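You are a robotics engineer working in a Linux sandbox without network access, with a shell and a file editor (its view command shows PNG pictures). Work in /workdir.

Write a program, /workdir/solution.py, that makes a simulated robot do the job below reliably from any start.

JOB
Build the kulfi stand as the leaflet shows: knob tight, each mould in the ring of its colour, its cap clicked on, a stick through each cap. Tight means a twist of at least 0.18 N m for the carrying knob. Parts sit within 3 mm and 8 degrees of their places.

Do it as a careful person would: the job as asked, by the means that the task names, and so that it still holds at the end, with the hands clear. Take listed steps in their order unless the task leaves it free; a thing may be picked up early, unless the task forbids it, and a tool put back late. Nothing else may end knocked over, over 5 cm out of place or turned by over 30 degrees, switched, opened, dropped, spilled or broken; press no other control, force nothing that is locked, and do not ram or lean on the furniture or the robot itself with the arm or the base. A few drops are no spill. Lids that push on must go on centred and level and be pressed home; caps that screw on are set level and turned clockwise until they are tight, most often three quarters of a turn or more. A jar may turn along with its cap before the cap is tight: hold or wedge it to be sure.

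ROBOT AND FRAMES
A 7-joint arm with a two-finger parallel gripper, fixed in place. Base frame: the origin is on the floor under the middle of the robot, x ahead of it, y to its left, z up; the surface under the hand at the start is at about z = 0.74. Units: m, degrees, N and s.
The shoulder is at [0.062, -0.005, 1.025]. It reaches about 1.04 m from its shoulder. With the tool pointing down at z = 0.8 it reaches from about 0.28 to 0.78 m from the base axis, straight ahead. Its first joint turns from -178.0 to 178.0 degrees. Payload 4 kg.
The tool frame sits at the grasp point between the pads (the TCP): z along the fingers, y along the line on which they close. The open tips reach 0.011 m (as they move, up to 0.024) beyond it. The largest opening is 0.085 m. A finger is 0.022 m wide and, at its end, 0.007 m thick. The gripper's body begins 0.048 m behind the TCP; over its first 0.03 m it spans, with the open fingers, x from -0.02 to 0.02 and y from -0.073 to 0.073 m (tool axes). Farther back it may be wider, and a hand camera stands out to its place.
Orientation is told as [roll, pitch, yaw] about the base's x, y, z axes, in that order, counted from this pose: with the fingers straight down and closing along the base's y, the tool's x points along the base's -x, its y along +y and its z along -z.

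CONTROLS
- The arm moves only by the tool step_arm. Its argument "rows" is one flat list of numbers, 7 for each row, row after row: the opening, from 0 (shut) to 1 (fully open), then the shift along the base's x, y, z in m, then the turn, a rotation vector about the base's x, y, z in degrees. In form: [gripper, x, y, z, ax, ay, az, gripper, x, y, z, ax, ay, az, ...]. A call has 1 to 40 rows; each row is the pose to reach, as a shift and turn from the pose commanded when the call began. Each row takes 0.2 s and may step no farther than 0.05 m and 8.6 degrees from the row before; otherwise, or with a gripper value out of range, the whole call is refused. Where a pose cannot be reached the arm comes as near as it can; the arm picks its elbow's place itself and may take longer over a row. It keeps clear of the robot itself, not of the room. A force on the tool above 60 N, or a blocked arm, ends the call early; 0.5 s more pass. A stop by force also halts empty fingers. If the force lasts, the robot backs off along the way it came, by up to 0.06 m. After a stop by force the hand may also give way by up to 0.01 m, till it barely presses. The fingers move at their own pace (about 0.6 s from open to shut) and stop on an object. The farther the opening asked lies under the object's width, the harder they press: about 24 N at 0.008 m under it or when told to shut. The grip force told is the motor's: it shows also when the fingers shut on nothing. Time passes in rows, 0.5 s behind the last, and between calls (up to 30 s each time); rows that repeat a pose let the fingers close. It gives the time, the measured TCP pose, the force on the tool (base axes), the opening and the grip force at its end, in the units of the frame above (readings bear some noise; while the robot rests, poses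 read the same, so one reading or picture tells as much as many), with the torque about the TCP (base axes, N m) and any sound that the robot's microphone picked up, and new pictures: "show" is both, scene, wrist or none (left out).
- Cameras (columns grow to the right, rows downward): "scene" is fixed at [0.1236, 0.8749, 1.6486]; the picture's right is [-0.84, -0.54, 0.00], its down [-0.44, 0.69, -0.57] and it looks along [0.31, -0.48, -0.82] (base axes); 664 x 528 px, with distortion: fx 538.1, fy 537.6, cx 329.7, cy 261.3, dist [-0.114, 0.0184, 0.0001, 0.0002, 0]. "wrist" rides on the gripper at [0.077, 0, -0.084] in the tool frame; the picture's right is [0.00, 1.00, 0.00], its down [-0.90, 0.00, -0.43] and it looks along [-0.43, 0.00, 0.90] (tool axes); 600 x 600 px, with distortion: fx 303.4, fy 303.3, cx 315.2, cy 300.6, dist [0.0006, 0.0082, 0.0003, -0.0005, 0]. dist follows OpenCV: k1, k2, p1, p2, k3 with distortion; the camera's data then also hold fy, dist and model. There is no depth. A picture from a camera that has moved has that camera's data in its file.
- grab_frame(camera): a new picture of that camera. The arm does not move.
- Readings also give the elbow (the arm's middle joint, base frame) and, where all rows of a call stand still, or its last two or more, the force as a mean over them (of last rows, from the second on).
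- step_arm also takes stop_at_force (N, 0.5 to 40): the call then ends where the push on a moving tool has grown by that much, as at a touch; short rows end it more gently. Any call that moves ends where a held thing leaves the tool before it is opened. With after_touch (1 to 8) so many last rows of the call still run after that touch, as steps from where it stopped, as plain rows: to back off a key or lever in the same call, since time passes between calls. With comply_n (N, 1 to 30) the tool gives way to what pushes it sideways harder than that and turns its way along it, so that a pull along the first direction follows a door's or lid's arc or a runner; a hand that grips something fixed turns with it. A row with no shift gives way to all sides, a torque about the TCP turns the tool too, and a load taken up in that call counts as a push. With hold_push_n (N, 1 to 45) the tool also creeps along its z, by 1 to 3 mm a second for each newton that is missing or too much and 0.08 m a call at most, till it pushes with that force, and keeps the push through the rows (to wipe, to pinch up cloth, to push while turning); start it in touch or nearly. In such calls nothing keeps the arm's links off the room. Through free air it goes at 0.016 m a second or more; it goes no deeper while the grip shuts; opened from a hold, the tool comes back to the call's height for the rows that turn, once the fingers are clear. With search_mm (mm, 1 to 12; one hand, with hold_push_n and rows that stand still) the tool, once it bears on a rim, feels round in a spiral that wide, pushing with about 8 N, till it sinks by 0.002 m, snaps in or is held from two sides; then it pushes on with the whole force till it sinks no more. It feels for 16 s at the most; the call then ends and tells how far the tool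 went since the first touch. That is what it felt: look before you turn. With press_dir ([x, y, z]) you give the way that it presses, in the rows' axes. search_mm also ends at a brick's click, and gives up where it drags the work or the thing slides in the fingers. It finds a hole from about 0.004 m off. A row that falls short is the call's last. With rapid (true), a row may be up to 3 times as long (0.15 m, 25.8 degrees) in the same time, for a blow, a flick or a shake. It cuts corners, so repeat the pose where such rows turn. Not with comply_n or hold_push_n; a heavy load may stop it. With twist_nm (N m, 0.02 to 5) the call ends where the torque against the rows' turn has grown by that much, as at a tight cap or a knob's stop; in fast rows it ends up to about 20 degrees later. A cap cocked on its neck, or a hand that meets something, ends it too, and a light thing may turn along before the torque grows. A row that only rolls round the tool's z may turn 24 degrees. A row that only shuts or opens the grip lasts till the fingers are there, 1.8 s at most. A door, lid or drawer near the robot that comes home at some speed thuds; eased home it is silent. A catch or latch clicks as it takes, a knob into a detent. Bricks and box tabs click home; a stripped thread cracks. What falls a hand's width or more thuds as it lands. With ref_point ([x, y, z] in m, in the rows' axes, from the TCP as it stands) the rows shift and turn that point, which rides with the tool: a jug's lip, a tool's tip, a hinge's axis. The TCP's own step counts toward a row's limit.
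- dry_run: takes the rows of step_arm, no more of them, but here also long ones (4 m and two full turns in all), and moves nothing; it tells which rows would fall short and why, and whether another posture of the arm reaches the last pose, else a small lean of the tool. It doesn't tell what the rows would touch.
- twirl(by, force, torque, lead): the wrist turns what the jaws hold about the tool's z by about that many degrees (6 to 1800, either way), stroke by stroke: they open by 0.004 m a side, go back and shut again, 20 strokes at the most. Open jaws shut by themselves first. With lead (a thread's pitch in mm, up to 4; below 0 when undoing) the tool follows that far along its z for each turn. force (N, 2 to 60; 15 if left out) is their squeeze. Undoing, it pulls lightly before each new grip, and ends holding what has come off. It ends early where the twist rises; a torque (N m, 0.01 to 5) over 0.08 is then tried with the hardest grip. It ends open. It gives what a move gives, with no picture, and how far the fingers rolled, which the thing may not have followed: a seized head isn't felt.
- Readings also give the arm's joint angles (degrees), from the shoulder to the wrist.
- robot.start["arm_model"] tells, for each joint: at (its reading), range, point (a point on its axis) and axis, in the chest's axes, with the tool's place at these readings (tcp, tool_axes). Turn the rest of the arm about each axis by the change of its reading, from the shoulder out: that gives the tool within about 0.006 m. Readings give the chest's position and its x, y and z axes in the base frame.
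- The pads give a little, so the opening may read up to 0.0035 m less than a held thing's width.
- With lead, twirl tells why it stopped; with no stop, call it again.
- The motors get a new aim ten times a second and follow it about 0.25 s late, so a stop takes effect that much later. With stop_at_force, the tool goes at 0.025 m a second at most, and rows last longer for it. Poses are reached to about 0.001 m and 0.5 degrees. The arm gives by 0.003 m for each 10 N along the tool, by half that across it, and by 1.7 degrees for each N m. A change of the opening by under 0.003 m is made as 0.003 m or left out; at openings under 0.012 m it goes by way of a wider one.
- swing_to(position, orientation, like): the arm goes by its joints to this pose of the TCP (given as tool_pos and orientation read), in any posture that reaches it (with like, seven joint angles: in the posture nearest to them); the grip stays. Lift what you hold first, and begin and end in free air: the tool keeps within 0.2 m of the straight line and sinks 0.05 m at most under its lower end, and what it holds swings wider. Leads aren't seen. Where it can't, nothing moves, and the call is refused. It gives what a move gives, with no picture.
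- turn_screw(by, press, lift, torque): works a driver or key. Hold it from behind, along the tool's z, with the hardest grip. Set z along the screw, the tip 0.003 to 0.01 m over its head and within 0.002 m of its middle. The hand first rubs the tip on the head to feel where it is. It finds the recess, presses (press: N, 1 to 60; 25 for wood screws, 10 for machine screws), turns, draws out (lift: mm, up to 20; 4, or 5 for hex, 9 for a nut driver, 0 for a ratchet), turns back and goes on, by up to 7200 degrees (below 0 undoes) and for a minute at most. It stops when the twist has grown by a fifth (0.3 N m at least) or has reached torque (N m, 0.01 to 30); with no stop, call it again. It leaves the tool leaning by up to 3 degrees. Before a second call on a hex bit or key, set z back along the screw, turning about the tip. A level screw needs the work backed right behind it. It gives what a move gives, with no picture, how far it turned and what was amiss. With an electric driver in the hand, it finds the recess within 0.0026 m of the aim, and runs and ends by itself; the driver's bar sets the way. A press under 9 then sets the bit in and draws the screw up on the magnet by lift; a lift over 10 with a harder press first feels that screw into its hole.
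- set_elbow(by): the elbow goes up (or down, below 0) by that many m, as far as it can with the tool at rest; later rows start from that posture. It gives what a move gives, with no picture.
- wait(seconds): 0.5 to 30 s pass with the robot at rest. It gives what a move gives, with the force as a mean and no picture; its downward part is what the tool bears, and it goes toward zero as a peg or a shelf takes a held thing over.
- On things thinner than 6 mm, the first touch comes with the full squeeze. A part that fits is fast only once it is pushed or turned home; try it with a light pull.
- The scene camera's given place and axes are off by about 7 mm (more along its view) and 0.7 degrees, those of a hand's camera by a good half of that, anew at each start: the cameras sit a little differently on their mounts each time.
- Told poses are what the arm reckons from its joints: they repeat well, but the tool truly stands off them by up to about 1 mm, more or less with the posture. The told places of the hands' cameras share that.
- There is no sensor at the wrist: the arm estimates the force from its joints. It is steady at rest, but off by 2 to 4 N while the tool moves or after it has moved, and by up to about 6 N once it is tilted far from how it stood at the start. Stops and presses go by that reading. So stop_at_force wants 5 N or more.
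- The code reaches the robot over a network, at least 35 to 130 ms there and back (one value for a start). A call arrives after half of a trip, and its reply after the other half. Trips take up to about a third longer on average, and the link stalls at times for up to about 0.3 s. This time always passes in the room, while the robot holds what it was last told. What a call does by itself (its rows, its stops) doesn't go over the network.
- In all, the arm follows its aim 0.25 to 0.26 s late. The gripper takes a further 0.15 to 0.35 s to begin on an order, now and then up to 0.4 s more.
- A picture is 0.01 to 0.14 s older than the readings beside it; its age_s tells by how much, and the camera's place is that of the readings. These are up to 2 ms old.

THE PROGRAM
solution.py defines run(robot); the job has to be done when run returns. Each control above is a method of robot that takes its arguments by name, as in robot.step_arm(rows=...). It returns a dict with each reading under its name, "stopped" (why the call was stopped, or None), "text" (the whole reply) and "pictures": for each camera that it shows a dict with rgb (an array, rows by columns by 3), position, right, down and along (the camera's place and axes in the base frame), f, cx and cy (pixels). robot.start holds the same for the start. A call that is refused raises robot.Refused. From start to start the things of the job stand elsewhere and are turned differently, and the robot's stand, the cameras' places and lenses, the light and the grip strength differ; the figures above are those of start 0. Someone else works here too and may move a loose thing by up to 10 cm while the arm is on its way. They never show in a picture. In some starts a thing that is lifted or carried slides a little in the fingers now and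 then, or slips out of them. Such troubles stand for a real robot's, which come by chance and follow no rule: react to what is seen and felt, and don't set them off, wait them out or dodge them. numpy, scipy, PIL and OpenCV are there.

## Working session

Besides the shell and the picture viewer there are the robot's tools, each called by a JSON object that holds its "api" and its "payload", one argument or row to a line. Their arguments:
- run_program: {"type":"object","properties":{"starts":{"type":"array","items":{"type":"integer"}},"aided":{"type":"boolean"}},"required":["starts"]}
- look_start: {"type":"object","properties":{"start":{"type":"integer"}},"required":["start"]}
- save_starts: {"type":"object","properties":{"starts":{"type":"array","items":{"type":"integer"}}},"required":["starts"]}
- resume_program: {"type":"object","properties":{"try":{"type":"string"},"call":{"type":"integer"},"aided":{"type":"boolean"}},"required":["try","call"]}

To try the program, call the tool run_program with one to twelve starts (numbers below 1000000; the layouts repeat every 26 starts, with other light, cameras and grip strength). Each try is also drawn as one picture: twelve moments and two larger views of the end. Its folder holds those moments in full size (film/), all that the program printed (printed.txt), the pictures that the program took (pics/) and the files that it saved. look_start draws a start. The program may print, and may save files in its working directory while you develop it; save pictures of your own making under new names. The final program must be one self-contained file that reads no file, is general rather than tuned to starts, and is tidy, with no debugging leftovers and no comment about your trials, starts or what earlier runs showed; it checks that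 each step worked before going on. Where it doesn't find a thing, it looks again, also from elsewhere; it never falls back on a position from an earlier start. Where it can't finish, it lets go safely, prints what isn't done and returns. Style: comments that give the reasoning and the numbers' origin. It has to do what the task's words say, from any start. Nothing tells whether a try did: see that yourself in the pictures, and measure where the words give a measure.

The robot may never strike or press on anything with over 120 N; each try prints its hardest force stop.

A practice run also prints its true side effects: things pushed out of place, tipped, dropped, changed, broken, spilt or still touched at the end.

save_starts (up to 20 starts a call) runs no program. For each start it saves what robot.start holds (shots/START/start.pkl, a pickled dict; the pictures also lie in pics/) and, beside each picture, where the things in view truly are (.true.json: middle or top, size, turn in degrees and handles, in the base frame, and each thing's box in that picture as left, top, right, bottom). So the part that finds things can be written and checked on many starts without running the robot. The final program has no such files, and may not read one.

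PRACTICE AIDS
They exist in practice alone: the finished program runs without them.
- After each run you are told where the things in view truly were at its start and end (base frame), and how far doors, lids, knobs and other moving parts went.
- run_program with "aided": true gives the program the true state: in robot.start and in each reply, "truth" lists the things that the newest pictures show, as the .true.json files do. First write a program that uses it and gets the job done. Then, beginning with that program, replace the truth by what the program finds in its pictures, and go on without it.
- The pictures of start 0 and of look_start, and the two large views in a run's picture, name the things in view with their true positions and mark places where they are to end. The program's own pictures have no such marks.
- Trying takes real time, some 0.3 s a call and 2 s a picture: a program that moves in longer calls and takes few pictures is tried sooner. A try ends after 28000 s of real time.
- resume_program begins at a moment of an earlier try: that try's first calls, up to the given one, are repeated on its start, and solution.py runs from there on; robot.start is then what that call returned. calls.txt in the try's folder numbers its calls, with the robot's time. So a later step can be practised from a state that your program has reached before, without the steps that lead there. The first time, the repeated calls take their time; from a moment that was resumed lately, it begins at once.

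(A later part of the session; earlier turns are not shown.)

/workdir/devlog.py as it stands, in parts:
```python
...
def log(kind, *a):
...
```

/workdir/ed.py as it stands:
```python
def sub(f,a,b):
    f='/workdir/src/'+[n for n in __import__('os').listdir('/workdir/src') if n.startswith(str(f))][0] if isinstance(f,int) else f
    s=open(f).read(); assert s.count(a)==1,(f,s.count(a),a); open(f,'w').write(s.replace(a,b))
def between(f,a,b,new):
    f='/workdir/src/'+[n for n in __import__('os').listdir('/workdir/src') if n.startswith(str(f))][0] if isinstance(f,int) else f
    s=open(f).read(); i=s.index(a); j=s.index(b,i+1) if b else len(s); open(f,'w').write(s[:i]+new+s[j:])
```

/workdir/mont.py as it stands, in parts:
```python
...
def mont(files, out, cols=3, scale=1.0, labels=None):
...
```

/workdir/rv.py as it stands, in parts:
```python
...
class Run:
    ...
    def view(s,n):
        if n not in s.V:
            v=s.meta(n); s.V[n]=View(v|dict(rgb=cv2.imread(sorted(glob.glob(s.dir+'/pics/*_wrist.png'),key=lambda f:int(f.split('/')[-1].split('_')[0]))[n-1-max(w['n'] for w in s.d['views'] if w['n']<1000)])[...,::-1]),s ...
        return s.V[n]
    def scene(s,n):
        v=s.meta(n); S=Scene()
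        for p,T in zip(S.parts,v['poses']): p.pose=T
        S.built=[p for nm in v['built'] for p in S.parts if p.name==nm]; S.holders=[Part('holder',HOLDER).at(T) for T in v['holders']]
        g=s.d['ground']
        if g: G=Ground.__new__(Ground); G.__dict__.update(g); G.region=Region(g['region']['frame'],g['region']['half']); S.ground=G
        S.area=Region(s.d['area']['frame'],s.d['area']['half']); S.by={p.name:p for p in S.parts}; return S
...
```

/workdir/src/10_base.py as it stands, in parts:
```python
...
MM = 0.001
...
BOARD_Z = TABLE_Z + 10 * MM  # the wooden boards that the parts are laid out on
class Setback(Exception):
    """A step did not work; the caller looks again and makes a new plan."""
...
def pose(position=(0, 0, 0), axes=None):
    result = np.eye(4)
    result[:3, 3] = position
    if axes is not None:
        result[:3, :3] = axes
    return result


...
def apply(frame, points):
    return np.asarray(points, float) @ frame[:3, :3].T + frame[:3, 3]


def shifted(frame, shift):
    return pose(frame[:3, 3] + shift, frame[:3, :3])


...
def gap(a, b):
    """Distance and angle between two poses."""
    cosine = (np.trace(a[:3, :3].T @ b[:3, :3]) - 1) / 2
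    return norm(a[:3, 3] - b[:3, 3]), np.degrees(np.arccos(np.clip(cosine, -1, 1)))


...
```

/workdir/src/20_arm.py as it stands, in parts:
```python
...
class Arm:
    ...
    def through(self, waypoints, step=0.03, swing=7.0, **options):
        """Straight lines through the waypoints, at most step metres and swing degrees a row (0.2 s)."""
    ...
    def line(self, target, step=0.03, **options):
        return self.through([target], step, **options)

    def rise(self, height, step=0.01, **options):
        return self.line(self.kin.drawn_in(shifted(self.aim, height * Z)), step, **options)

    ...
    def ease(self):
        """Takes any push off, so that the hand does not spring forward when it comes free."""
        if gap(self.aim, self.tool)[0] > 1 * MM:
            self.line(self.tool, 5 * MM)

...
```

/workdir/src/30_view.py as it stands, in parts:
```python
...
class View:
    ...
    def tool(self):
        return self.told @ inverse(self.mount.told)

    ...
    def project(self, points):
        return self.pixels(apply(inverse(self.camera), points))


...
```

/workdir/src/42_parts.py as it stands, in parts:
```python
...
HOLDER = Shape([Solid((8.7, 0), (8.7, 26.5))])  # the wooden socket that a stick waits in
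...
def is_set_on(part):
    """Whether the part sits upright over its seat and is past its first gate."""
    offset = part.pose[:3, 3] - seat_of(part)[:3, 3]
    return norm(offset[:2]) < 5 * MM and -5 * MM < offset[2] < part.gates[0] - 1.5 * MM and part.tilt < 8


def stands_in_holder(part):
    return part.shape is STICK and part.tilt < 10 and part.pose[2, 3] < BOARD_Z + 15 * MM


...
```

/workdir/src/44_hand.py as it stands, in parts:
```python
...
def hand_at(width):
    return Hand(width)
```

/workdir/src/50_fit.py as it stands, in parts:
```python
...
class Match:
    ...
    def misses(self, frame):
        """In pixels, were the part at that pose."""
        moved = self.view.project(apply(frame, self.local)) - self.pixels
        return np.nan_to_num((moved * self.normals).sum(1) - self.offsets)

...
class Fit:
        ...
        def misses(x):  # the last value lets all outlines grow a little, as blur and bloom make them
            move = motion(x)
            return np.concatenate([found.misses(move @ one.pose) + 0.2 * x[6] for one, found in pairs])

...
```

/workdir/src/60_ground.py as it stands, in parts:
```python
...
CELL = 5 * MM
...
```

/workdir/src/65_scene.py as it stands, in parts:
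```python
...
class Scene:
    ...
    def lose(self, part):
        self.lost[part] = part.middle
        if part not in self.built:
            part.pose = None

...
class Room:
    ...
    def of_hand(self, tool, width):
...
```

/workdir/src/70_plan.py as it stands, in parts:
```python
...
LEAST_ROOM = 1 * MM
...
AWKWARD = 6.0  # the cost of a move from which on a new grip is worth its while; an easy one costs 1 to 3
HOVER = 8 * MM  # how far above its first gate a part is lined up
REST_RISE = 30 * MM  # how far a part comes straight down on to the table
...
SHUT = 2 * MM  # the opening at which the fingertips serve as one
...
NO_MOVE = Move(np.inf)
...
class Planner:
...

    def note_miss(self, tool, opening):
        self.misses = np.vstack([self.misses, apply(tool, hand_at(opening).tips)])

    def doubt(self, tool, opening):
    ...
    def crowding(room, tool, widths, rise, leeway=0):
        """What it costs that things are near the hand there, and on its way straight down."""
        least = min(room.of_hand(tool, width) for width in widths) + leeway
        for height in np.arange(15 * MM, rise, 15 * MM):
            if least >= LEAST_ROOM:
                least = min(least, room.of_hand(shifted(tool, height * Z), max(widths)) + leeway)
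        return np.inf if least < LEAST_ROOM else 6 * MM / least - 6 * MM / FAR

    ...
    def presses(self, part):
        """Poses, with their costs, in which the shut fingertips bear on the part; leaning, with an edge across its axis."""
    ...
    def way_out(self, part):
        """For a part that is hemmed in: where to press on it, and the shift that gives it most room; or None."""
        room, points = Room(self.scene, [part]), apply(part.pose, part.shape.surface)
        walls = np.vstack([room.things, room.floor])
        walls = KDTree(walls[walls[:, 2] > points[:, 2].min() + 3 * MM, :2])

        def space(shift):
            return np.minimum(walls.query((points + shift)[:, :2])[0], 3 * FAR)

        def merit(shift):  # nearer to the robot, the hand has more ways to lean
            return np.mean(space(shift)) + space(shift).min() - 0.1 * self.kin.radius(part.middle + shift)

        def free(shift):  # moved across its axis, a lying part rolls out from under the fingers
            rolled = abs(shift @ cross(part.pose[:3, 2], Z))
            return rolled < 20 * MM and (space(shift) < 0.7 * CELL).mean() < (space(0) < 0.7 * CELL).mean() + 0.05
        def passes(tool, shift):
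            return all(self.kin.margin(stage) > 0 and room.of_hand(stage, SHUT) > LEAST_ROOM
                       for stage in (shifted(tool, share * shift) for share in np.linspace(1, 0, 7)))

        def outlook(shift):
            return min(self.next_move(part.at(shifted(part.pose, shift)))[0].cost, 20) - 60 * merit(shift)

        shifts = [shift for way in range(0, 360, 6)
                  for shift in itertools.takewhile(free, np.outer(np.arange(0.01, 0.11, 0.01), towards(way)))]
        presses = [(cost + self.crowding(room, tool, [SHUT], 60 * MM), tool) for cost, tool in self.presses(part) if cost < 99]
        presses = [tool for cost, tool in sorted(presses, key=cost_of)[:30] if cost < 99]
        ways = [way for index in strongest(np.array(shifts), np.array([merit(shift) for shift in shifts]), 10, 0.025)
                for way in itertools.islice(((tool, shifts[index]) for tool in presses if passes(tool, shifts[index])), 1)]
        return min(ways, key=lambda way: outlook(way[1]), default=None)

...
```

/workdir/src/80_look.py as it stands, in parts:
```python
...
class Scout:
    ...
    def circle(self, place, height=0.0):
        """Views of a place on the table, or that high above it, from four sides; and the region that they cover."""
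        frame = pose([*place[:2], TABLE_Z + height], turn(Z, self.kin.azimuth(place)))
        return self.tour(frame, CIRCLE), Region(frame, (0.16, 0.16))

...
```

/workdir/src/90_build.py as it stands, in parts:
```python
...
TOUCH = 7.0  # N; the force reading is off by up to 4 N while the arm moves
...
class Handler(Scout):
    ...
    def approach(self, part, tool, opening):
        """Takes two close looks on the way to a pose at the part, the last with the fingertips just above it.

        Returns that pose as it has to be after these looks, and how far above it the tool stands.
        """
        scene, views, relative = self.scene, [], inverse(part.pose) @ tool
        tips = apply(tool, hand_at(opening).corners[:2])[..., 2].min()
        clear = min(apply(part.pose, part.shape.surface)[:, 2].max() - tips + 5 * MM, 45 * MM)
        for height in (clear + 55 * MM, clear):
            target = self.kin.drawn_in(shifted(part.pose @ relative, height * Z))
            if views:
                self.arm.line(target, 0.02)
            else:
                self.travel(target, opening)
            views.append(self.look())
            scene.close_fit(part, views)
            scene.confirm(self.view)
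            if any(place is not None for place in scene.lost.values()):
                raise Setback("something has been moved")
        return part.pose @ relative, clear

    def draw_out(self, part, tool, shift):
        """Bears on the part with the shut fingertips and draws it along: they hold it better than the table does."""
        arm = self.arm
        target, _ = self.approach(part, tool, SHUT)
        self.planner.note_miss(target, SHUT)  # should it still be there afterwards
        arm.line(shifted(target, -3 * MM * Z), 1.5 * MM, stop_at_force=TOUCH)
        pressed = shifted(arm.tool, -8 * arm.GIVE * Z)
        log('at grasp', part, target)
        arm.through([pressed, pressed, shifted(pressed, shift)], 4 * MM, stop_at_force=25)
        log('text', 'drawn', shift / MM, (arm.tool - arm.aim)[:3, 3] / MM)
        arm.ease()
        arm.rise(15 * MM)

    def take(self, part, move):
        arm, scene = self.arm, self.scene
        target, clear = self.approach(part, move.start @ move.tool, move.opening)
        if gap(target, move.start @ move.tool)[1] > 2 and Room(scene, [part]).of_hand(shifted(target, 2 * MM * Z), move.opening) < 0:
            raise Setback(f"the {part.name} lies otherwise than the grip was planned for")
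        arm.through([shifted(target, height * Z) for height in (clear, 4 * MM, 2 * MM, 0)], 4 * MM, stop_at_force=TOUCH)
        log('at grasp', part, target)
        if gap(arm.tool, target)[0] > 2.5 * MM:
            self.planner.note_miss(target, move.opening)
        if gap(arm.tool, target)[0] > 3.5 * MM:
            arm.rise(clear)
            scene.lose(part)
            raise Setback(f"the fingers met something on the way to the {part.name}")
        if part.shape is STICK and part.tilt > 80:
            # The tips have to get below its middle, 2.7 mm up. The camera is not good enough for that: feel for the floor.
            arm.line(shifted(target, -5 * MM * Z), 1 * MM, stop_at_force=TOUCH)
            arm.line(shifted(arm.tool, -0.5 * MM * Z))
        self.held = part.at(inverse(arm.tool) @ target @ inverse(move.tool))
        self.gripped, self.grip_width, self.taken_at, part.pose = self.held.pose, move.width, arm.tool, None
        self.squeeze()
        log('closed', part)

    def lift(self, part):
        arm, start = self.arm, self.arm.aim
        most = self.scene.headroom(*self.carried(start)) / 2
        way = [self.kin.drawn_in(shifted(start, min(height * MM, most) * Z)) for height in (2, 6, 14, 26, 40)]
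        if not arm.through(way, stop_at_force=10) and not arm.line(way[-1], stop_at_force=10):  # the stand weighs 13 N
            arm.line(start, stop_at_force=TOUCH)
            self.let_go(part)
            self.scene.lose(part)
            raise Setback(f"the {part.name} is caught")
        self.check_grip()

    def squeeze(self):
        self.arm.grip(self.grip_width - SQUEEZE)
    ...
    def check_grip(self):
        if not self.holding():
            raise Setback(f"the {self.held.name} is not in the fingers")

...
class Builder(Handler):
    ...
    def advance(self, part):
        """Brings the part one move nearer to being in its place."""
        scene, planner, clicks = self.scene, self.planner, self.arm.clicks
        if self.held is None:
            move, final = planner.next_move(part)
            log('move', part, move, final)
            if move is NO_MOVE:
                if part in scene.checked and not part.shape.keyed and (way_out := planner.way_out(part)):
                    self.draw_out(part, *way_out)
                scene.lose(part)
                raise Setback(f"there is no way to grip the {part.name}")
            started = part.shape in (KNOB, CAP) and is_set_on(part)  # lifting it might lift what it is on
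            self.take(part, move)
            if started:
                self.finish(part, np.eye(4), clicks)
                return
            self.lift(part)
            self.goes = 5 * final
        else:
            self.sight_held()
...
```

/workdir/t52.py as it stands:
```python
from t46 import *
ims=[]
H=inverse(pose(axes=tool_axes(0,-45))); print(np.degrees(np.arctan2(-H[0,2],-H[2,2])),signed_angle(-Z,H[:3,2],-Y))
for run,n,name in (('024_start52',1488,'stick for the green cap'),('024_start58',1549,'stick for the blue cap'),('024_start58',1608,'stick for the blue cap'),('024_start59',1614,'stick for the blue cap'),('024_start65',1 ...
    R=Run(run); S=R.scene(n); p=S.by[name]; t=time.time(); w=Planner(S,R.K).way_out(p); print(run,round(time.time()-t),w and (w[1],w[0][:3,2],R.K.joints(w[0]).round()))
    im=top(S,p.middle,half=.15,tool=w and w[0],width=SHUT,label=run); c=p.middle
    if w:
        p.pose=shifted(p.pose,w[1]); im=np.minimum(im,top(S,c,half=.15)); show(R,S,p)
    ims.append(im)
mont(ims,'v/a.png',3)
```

```bash
cd /workdir; export OMP_NUM_THREADS=1 OPENBLAS_NUM_THREADS=1; cat > t54.py <<'E'
from rv import *
ims=[]
for run,n in (('026_start52',2),('026_start52',5),('026_start52',6),('024_start59',135),('024_start65',191),('024_start55',54)):
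    R=Run(run); v=R.view(n); S=R.scene(n); im=v.rgb[...,::-1].copy()
    for q in v.project(S.ground.boards):
        if np.isfinite(q).all() and abs(q).max()<2000: cv2.circle(im,(int(q[0]*16),int(q[1]*16)),12,(255,0,0),-1,cv2.LINE_AA,4)
    ims.append(im[:500,50:550])
mont(ims,'v/a.png',3)
E
python t54.py; sed -n 1,274p src/55_search.py
```

```text
# ---------------------------------------------------------------- finding parts

PROBES = 48  # edge points in a template
SLANT_STEP = 4.0  # degrees between templates


@functools.cache
def templates(shape):
    """Edge points (from the middle) and tangents of the round pieces, for each angle between axis and sight.

    Also how much each template counts: one with more edges explains more of a picture.
    """
    rows, lengths = [], []
    for slant in np.radians(np.arange(SLANT_STEP / 2, 180, SLANT_STEP)):
        eye = shape.middle + 0.3 * np.array([np.sin(slant), 0, np.cos(slant)])
        points, across = shape.edges(eye, round_only=True)
        chosen = np.linspace(0, len(points) - 1, PROBES).astype(int)
        rows.append([points[chosen] - shape.middle, unit(np.cross(across, points - eye))[chosen]])
        lengths.append(len(points))
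    return np.array(rows, np.float32), np.array(lengths) / max(lengths)


def template_scores(part, views, middles, axes, slack):
    """For many guesses at once: how far the share of edges that are met within slack lies above chance."""
    table, worth = templates(part.shape)
    hits, counts = np.zeros(len(middles)), np.zeros(len(middles))
    for view, first in itertools.product(views, range(0, len(middles), 5000)):
        places = apply(inverse(view.camera), middles[first:first + 5000])
        shown = np.flatnonzero(pick(open_sight(view), view.pixels(places)) * (norm(places) < view.range))
        places, up = places[shown], axes[first + shown] @ view.camera[:3, :3]
        side = unit(np.cross(places, up))
        slants = (np.degrees(np.arccos(np.clip(-(unit(places) * up).sum(1), -0.9999, 1))) / SLANT_STEP).astype(int)
        frames = np.stack([np.cross(side, up), side, up], 1).astype(np.float32)
        points, tangents = (table[slants] @ frames[:, None]).swapaxes(0, 1)
        points += places[:, None].astype(np.float32)
        pixels = view.pixels(points)
        along = tangents[..., :2] * points[..., 2:] - points[..., :2] * tangents[..., 2:]
        ways = np.round(np.arctan2(along[..., 0], -along[..., 1]) * (EDGE_WAYS / np.pi)).astype(int) % EDGE_WAYS
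        cell = cells(view.rgb, pixels)
        allowed = 1.2 + slack * view.focal[0] / places[:, 2:]
        hit = np.maximum(1 - (edge_gaps(view)[(ways, *cell)] / (4 * allowed)) ** 2, 0)
        if part.plain:
            hit *= np.where(paint_gaps(view, part.paints[0])[cell] < allowed + 1, 1, 0.3)
        seen = open_sight(view)[cell]
        hits[first + shown] += ((hit - CHANCE) * seen).sum(1) * worth[slants]
        counts[first + shown] += seen.sum(1)
    return hits / np.maximum(counts + 0.3 * PROBES, 1.8 * PROBES)  # one view alone proves little


def resting_axes(shape):
    """Where a loose part's axis may point: it stands, is propped on an edge, is upside down or lies."""
    def cone(tilt, count):
        return [turn(towards(way), tilt) @ Z for way in np.arange(count) * 360 / count]
    if shape is STICK:
        return [Z] + cone(90, 90)[:45]
    if shape is SPACER:
        return [Z] + cone(90, 20)[:10]
    if shape.radius > 50 * MM:
        return [Z] + (cone(9, 6) + cone(20, 10) if shape is not STAND else [])
    return [Z, -Z] + (cone(22, 6) + cone(160, 6) + cone(90, 12) if shape is CAP else cone(85, 20))


def likely_places(part, views, places):
    """Those of the places where most views that look there show the part's paints."""
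    votes, counts = np.zeros(len(places)), np.zeros(len(places))
    for view in views:
        local = apply(inverse(view.camera), places).astype(np.float32)
        cell = cells(view.rgb, view.pixels(local))
        seen = open_sight(view)[cell] * (norm(local) < view.range)
        near = [paint_gaps(view, paint)[cell] * local[:, 2] / view.focal[0] < part.paint_gap for paint in part.paints]
        votes += seen * (np.mean(near, axis=0) > 0.7)
        counts += seen
    return places[(votes >= 2) & (votes > 0.6 * counts)]


def vacant(places, others):
    """Which places no known part takes up. A stick is so thin that guesses 1 cm off may still mean that stick."""
    free = np.ones(len(places), bool)
    for other in others:
        free &= other.shape.distance(apply(inverse(other.pose), places)) > (10 if other.shape is STICK else 2) * MM
    return free


def strongest(middles, scores, count, apart):
    """Indices of the best guesses that lie apart from each other."""
    left, chosen = np.argsort(-scores), []
    while len(left) and len(chosen) < count:
        chosen.append(left[0])
        left = left[norm(middles[left] - middles[left[0]]) > apart]
    return chosen


def resting_guesses(part, views, region, step, axes, highest):
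    """Middles and axes for every likely place and way of resting, with the underside between the table and highest."""
    shape = part.shape
    axes = np.array(resting_axes(shape) if axes is None else axes)
    depths = -((shape.surface - shape.middle) @ np.c_[norm(axes[:, :2]), 0 * axes[:, 2], axes[:, 2]].T).min(0)
    levels = np.arange(TABLE_Z + depths.min(), highest + depths.max(), 5 * MM)
    resting = (levels[:, None] - depths > TABLE_Z - 3 * MM) & (levels[:, None] - depths < highest)
    for z, fitting in zip(levels[resting.any(1)], resting[resting.any(1)]):
        places = likely_places(part, views, region.grid(step, z).reshape(-1, 3))
        yield np.repeat(places, fitting.sum(), axis=0), np.tile(axes[fitting], (len(places), 1))


@cached
def wood_lines(view):
    """Straight edges of something wooden, each as the rays to its two ends, in the camera's frame."""
    red = np.uint8(np.clip(150 * balanced(view)[..., 0], 0, 255))
    blue = np.uint8(np.clip(200 * balanced(view)[..., 2], 0, 255))
    found = [cv2.createLineSegmentDetector().detect(image)[0] for image in (red, blue)]
    ends = np.vstack([np.zeros((1, 2, 2))] + [lines.reshape(-1, 2, 2) for lines in found if lines is not None])
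    lens = np.array([[view.focal[0], 0, view.centre[0]], [0, view.focal[1], view.centre[1]], [0, 0, 1]])
    rays = unit(np.insert(cv2.undistortPoints(ends.reshape(-1, 1, 2), lens, view.dist).reshape(-1, 2, 2), 2, 1, axis=2))
    return rays[(norm(ends[:, 0] - ends[:, 1]) > 20) & (pick(paint_gaps(view, "wood"), ends.mean(1)) < 3)]


def line_guesses(views, region):
    """Middles and axes for a stick at any slant and height: where a line of one view meets a line of another."""
    for first, second in itertools.permutations(views, 2):
        rays, others = (wood_lines(view) @ view.camera[:3, :3].T for view in (first, second))
        normals = np.cross(others[:, 0], others[:, 1])
        depths = normals @ (second.eye - first.eye) / (rays @ normals.T + 1e-12)
        a, b = np.moveaxis(first.eye + depths[..., None] * rays[:, :, None], 1, 0)
        cosines = np.einsum("ijk,jek->ije", unit((a + b) / 2 - second.eye), others)
        meet = ((cosines.min(2) > (others[:, 0] * others[:, 1]).sum(1)) & (norm(a - b) < 1.1 * STICK.height)
                & (np.abs(a[..., 2] - TABLE_Z - 0.09) < 0.095) & region.holds(a))
        for end, way in ((a[meet], unit(b - a)[meet]), (b[meet], unit(a - b)[meet])):
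            yield end + STICK.height / 2 * way, way * np.where(way[:, 2:] < 0, -1, 1)


def rough_poses(part, views, region, others, count, axes=None, highest=TABLE_Z + 20 * MM, before=()):
    """The best guesses at the part's pose: all are scored, then the best are jittered and scored ever more strictly.

    Edges of the boards look much like a fallen stick, so for that, what the views before its fall show does not count.
    """
    shape, rng = part.shape, np.random.default_rng(0)
    step = 6 * MM if shape.radius > 50 * MM else 4 * MM if part.plain else 3 * MM
    fallen_stick = shape is STICK and axes is None
    guesses = [*resting_guesses(part, views, region, step, axes, highest), *line_guesses(views * fallen_stick, region)]
    middles, ups = map(np.vstack, zip(*guesses))
    scores = template_scores(part, views, middles, ups, step)
    kept = np.flatnonzero(scores > 0.03)
    kept = kept[vacant(middles[kept], others)]
    middles, ups, scores = middles[kept], ups[kept], scores[kept]
    if fallen_stick:
        scores -= np.maximum(template_scores(part, before, middles, ups, step), 0) * (ups[:, 2] < 0.97)
    chosen = strongest(middles, scores, 8 * count + 8, 1.2 * step)
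    middles, ups, scores = middles[chosen], ups[chosen], scores[chosen]
    for size in step * np.array([0.8, 0.6, 0.45, 0.3, 0.2]) if chosen else ():
        jitter = rng.normal(0, 0.7 * size, (2, len(middles), 60, 3)) * (np.arange(60) > 0)[:, None]
        middles, ups = middles[:, None] + jitter[0], unit(ups[:, None] + 1.5 * jitter[1] / shape.bound)
        scores = template_scores(part, views, middles.reshape(-1, 3), ups.reshape(-1, 3), size).reshape(-1, 60)
        best = np.arange(len(scores)), scores.argmax(1)
        middles, ups, scores = middles[best], ups[best], scores[best] * vacant(middles[best], others)
    return [(pose(middles[i] - shape.height / 2 * ups[i], shortest_turn(Z, ups[i])), scores[i])
            for i in strongest(middles, scores, count, 12 * MM)]


class Region:
    """A rectangle of the table: a level frame and the half sizes along its x and y."""

    def __init__(self, frame, half):
        self.frame, self.half = frame, np.array(half)

    def grid(self, step, z):
        x, y = np.meshgrid(*[np.arange(-half, half + step / 2, step) for half in self.half], indexing="ij")
        return apply(self.frame, np.stack([x, y, np.full_like(x, z - self.frame[2, 3])], -1))

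    def holds(self, point):
        return (np.abs(apply(inverse(self.frame), point)[..., :2]) < self.half).all(-1)

    def grown(self, by):
        return Region(self.frame, self.half + by)


def best_spin(part, views, others):
    """The pose turned about its axis so that square sides, dimples and coloured rings lie where they show."""
    def score(frame):
        matches = [Match.of_part(part.at(frame), view, 2, others) for view in views]
        return sum((match.support(1.2) - CHANCE).sum() for match in matches)

    def turned(frame, angles):
        return [frame @ pose(axes=turn(Z, angle)) for angle in angles]

    best = max(turned(part.pose, range(0, 90, 4)), key=score)
    if part.shape is PLATE:
        best = max(turned(best, range(0, 360, 90)), key=lambda frame: paint_share(part.at(frame), views, others))
    return best


def paint_share(part, views, others=()):
    """How much of what should have the part's paint does."""
    if part.shape is PLATE:
        patches = [(colour, loop(24.7 * MM, 5 * MM, False, np.array(at) * MM)[0])
                   for colour, at in zip(COLOURS, RING_PLACES)]
    elif part.shape is SPACER:  # its side mirrors what is around, but its ends are grey
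        patches = [("grey", loop(7.2 * MM, SPACER.height * (part.pose[2, 2] > 0), False)[0])]
    elif part.shape is STAND:
        patches = [("grey", loop(50 * MM, 10 * MM, False)[0])]
    else:
        patches = [(part.paints[-1], part.shape.middle + 0.75 * (part.shape.surface[::5] - part.shape.middle))]
    found = [np.zeros(0)]
    for view, (paint, points) in itertools.product(views, patches):
        points = apply(part.pose, points)
        found.append(pick(paint_gaps(view, paint), view.project(points[in_sight(view, points, others)])) <= 1)
    return np.concatenate(found).sum() / (sum(map(len, found)) + 1)


def showing(part, views, count=6):
    """The nearest views that show some of the part."""
    points = apply(part.pose, part.shape.surface[::len(part.shape.surface) // 30])
    views = [view for view in views if norm(view.eye - part.middle) < view.range and in_sight(view, points).mean() > 0.3]
    return sorted(views, key=lambda view: norm(view.eye - part.middle))[:count]


def settle(part, views, others):
    """The close fit of a loose part. What is nearly level is taken as level, unless a tilt fits clearly better."""
    spin = 4 * part.shape.keyed
    if stands_in_holder(part):
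        part = part.at(pose([*part.middle[:2], BOARD_Z]))
        part = Fit(part, views, (4, 4, 0, 0, 0, 0), [*others, holder_of(part)], wide=True).part
        return Fit(part, views, (2, 2, 0.3, 1, 1, 0), [*others, holder_of(part)])
    free = track(part, views, (3, 3, 3, 4, 4, spin), (3, 3, 3, 6, 6, spin), others, axes=part.pose[:3, :3])
    lying = abs(free.part.tilt - 90) < 3.5  # a stick with one end on a board slopes by more
    if 30 < free.part.tilt < 150 and not lying:
        return free
    axis = free.pose[:3, 2]
    level = turned_about(free.pose, free.part.middle, shortest_turn(axis, unit(axis * (1 - Z if lying else Z))))
    flat = Fit(part.at(level), views, (3, 3, 3, 0, 0, 4 if lying else spin), others)
    return flat if flat.support > free.support - 0.04 else free


def hole_brightness(cap, views):
    """How bright the pictures are at the upper end of the cap's hole, which ought to be dark."""
    end = apply(cap.pose, (CAP.height if cap.tilt < 90 else CAP.hollow[1]) * Z)
    return np.mean([sample(smooth(view), view.project(end)).max() for view in views])


def holds_up(fit, views, others):
    """Real parts have over half of their edges met, and most of their paint."""
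    return fit.support > 0.45 and fit.seen > 1.3 and paint_share(fit.part, views, others) > 0.55


def find(part, views, region, others, **search):
    """The pose of the best guess that holds up in a close fit, or None."""
    for frame, score in rough_poses(part, views, region, others, 4, **search):
        guess = part.at(frame)
        near = showing(guess, views)
        if score < 0.1 or len(near) < 2:
            continue
        guesses = [guess]
        if part.shape.keyed:
            guess = Fit(guess, near, (3, 3, 3, 3, 3, 0), others).part
            guesses = [guess.at(best_spin(guess, near[:4], others))]
        elif part.shape is CAP:  # its body, 11 mm high, looks much the same either way up
            guesses.append(guess.at(frame @ pose(11 * MM * Z, turn(X, 180))))
        fit = min((settle(guess, near, others) for guess in guesses), key=lambda fit: hole_brightness(fit.part, near))
        log('find', part.name, score, fit.support, paint_share(fit.part, near, others), fit.seen, fit.part)
        if holds_up(fit, near, others) and vacant([fit.part.middle], others)[0]:
            return fit.pose
    return None


def find_on_carrier(part, views, others):
    """The pose of a part that was let go over its seat, and has slid home or caught on a gate; or None."""
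    fits = []
    for height in (0, *part.gates):
        guess = part.at(shifted(seat_of(part), height * Z))
        near = showing(guess, views, 4)
        if len(near) > 1:
            guess = guess.at(best_spin(guess, near, others)) if part.shape.keyed else guess
            fit = track(guess, near, (1, 1, 1, 1, 1, 3 * part.shape.keyed), (1.5, 1.5, 3, 4, 4, 0), others)
            fits += [fit] * bool(holds_up(fit, near, others))
    return max(fits, key=lambda fit: fit.support).pose if fits else None
```

View /workdir/v/a.png

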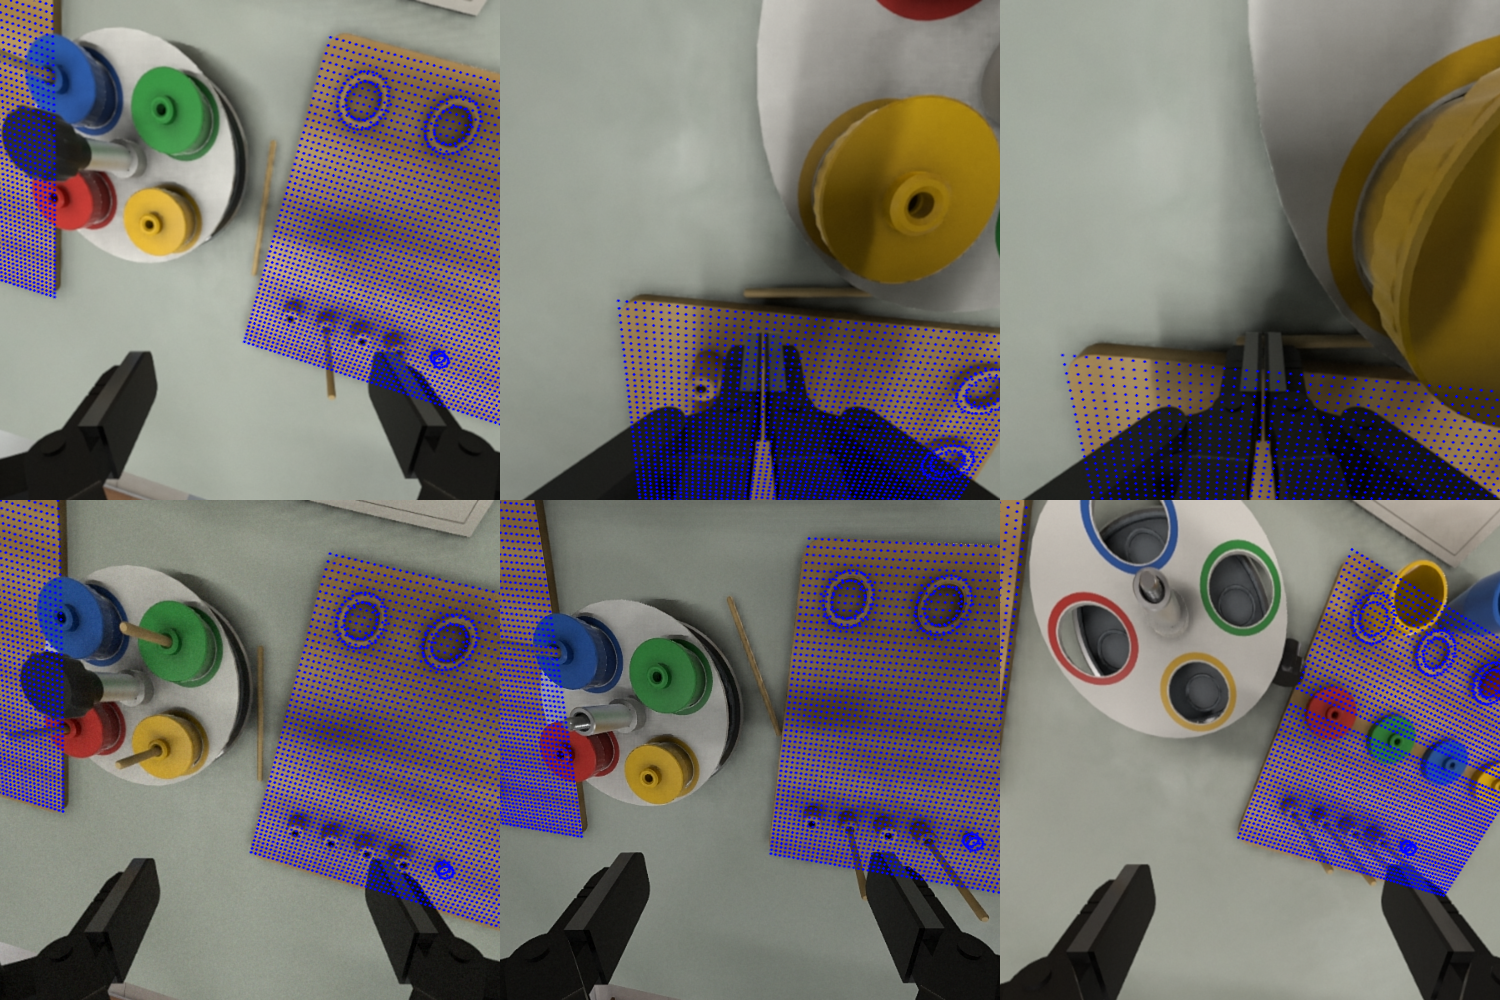

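```bash
cd /workdir; export OMP_NUM_THREADS=1 OPENBLAS_NUM_THREADS=1; python - <<'E'
from ed import *
sub(70,'''        walls = np.vstack([room.things, room.floor])
        walls = KDTree(walls[walls[:, 2] > points[:, 2].min() + 3 * MM, :2])
''','''        walls = np.vstack([room.things, room.floor])
        room.things = walls[walls[:, 2] > points[:, 2].min() + 3 * MM]  # the boards too, for they would slide along
        walls = KDTree(room.things[:, :2])
''')
sub(70,"room.of_hand(stage, SHUT) > LEAST_ROOM","room.of_hand(stage, SHUT) > CELL")
sub(70,"self.crowding(room, tool, [SHUT], 60 * MM), tool) for cost, tool in self.presses(part) if cost < 99]",
 "self.crowding(room, tool, [SHUT], 60 * MM, LEAST_ROOM - CELL), tool)\n                   for cost, tool in self.presses(part) if cost < 99]")
sub(70,'''    def note_miss(self, tool, opening):
        self.misses = np.vstack([self.misses, apply(tool, hand_at(opening).tips)])
''','''    def note_attempt(self, tool, opening):
        """It counts as a miss until its success is noted."""
        self.misses = np.vstack([self.misses, apply(tool, hand_at(opening).tips)])

    def note_success(self):
        self.misses = self.misses[:-2]
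''')
sub(70,"HOVER = 8 * MM","HOPELESS = 14.0  # the cost from which on the part is first drawn to a place with more room\nHOVER = 8 * MM")
sub(90,'''        return part.pose @ relative, clear
''','''        self.planner.note_attempt(part.pose @ relative, opening)
        return part.pose @ relative, clear
''')
between(90,"        self.planner.note_miss(target, SHUT)","        arm.ease()\n        arm.rise(15",'''        arm.line(shifted(target, -3 * MM * Z), 1.5 * MM, stop_at_force=TOUCH)
        log('at grasp', part, target)
        if arm.tool[2, 3] < target[2, 3] + 2 * MM:  # a board or the stand's foot is 4.6 mm higher than a lying stick
            pressed = shifted(arm.tool, -8 * arm.GIVE * Z)
            arm.through([pressed, pressed, shifted(pressed, shift)], 4 * MM, stop_at_force=25)
            log('text', 'drawn', shift / MM, (arm.tool - arm.aim)[:3, 3] / MM)
''')
sub(90,'''        if gap(arm.tool, target)[0] > 2.5 * MM:
            self.planner.note_miss(target, move.opening)
''','')
sub(90,'''is caught")
        self.check_grip()
''','''is caught")
        self.check_grip()
        self.planner.note_success()
''')
between(90,"            if move is NO_MOVE:\n                if part in scene.checked","            started =",'''            stray = not (part.shape.keyed or stands_in_holder(part) or is_set_on(part))
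            way_out = move.cost > HOPELESS and stray and part in scene.checked and planner.way_out(part)
            if way_out:
                self.draw_out(part, *way_out)
            if way_out or move is NO_MOVE:
                scene.lose(part)
                raise Setback(f"there was no way to grip the {part.name}")
''')
sub(42,"part.pose[2, 3] < BOARD_Z + 15 * MM","part.pose[2, 3] < BOARD_Z + HOLDER.height + 5 * MM")
E
python t52.py; python res.py 024_start52 488 "stick for the green cap" 7; python chk.py
```

```text
45.0 -45.0
024_start52 11 (array([-0.09 ,  0.009,  0.   ]), array([ 0.517, -0.124, -0.847]), array([ 37.,  45.,   0., 112.,  87.,  24.,  70.]))
stick for the green cap [0.521 0.222 0.742] 90 False 6.6 (0, 0, 90, array([ 26.,  47.,   0.,  93.,  -0.,  41., -19.]), array([ 40.,  44.,   0.,  99.,   0.,  37., -75.])) 1
024_start58 2 None
024_start58 2 None
024_start59 5 (array([0.03, 0.  , 0.  ]), array([ 0.208,  0.253, -0.945]), array([ 14.,  51.,   0.,  86., -23.,  30., -74.]))
stick for the blue cap [0.701 0.22  0.743] 90 True inf False 1
024_start65 10 (array([0.057, 0.019, 0.   ]), array([ 0.139,  0.297, -0.945]), array([  5.,  64.,   0.,  54., -20.,  54., -58.]))
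stick for the green cap [0.766 0.148 0.743] 90 False 8.0 (15, 15, 90, array([11., 69.,  0., 41., -5., 56., 18.]), array([-37.,  47.,   0.,  95.,  24.,  38., -98.])) 1
024_start55 15 (array([0.009, 0.09 , 0.   ]), array([ 0.03 , -0.257, -0.966]), array([-75.,  47.,   0.,  85.,   4.,  33.,  79.]))
knob [ 0.222 -0.517  0.755] 68 False 3.1 (20, 52, 0, array([-62.,  44.,   0., 102.,  38.,  28., -46.]), array([-25.,  55.,   0., 113.,  77.,  54.,  16.])) 2
resume at call 488
undefined B in _p 2514
undefined B in log 2535
undefined B in run 2565
unused local v in log 2535
unused local B in _i 2575
attr never read other 934
attr never read other 934
```

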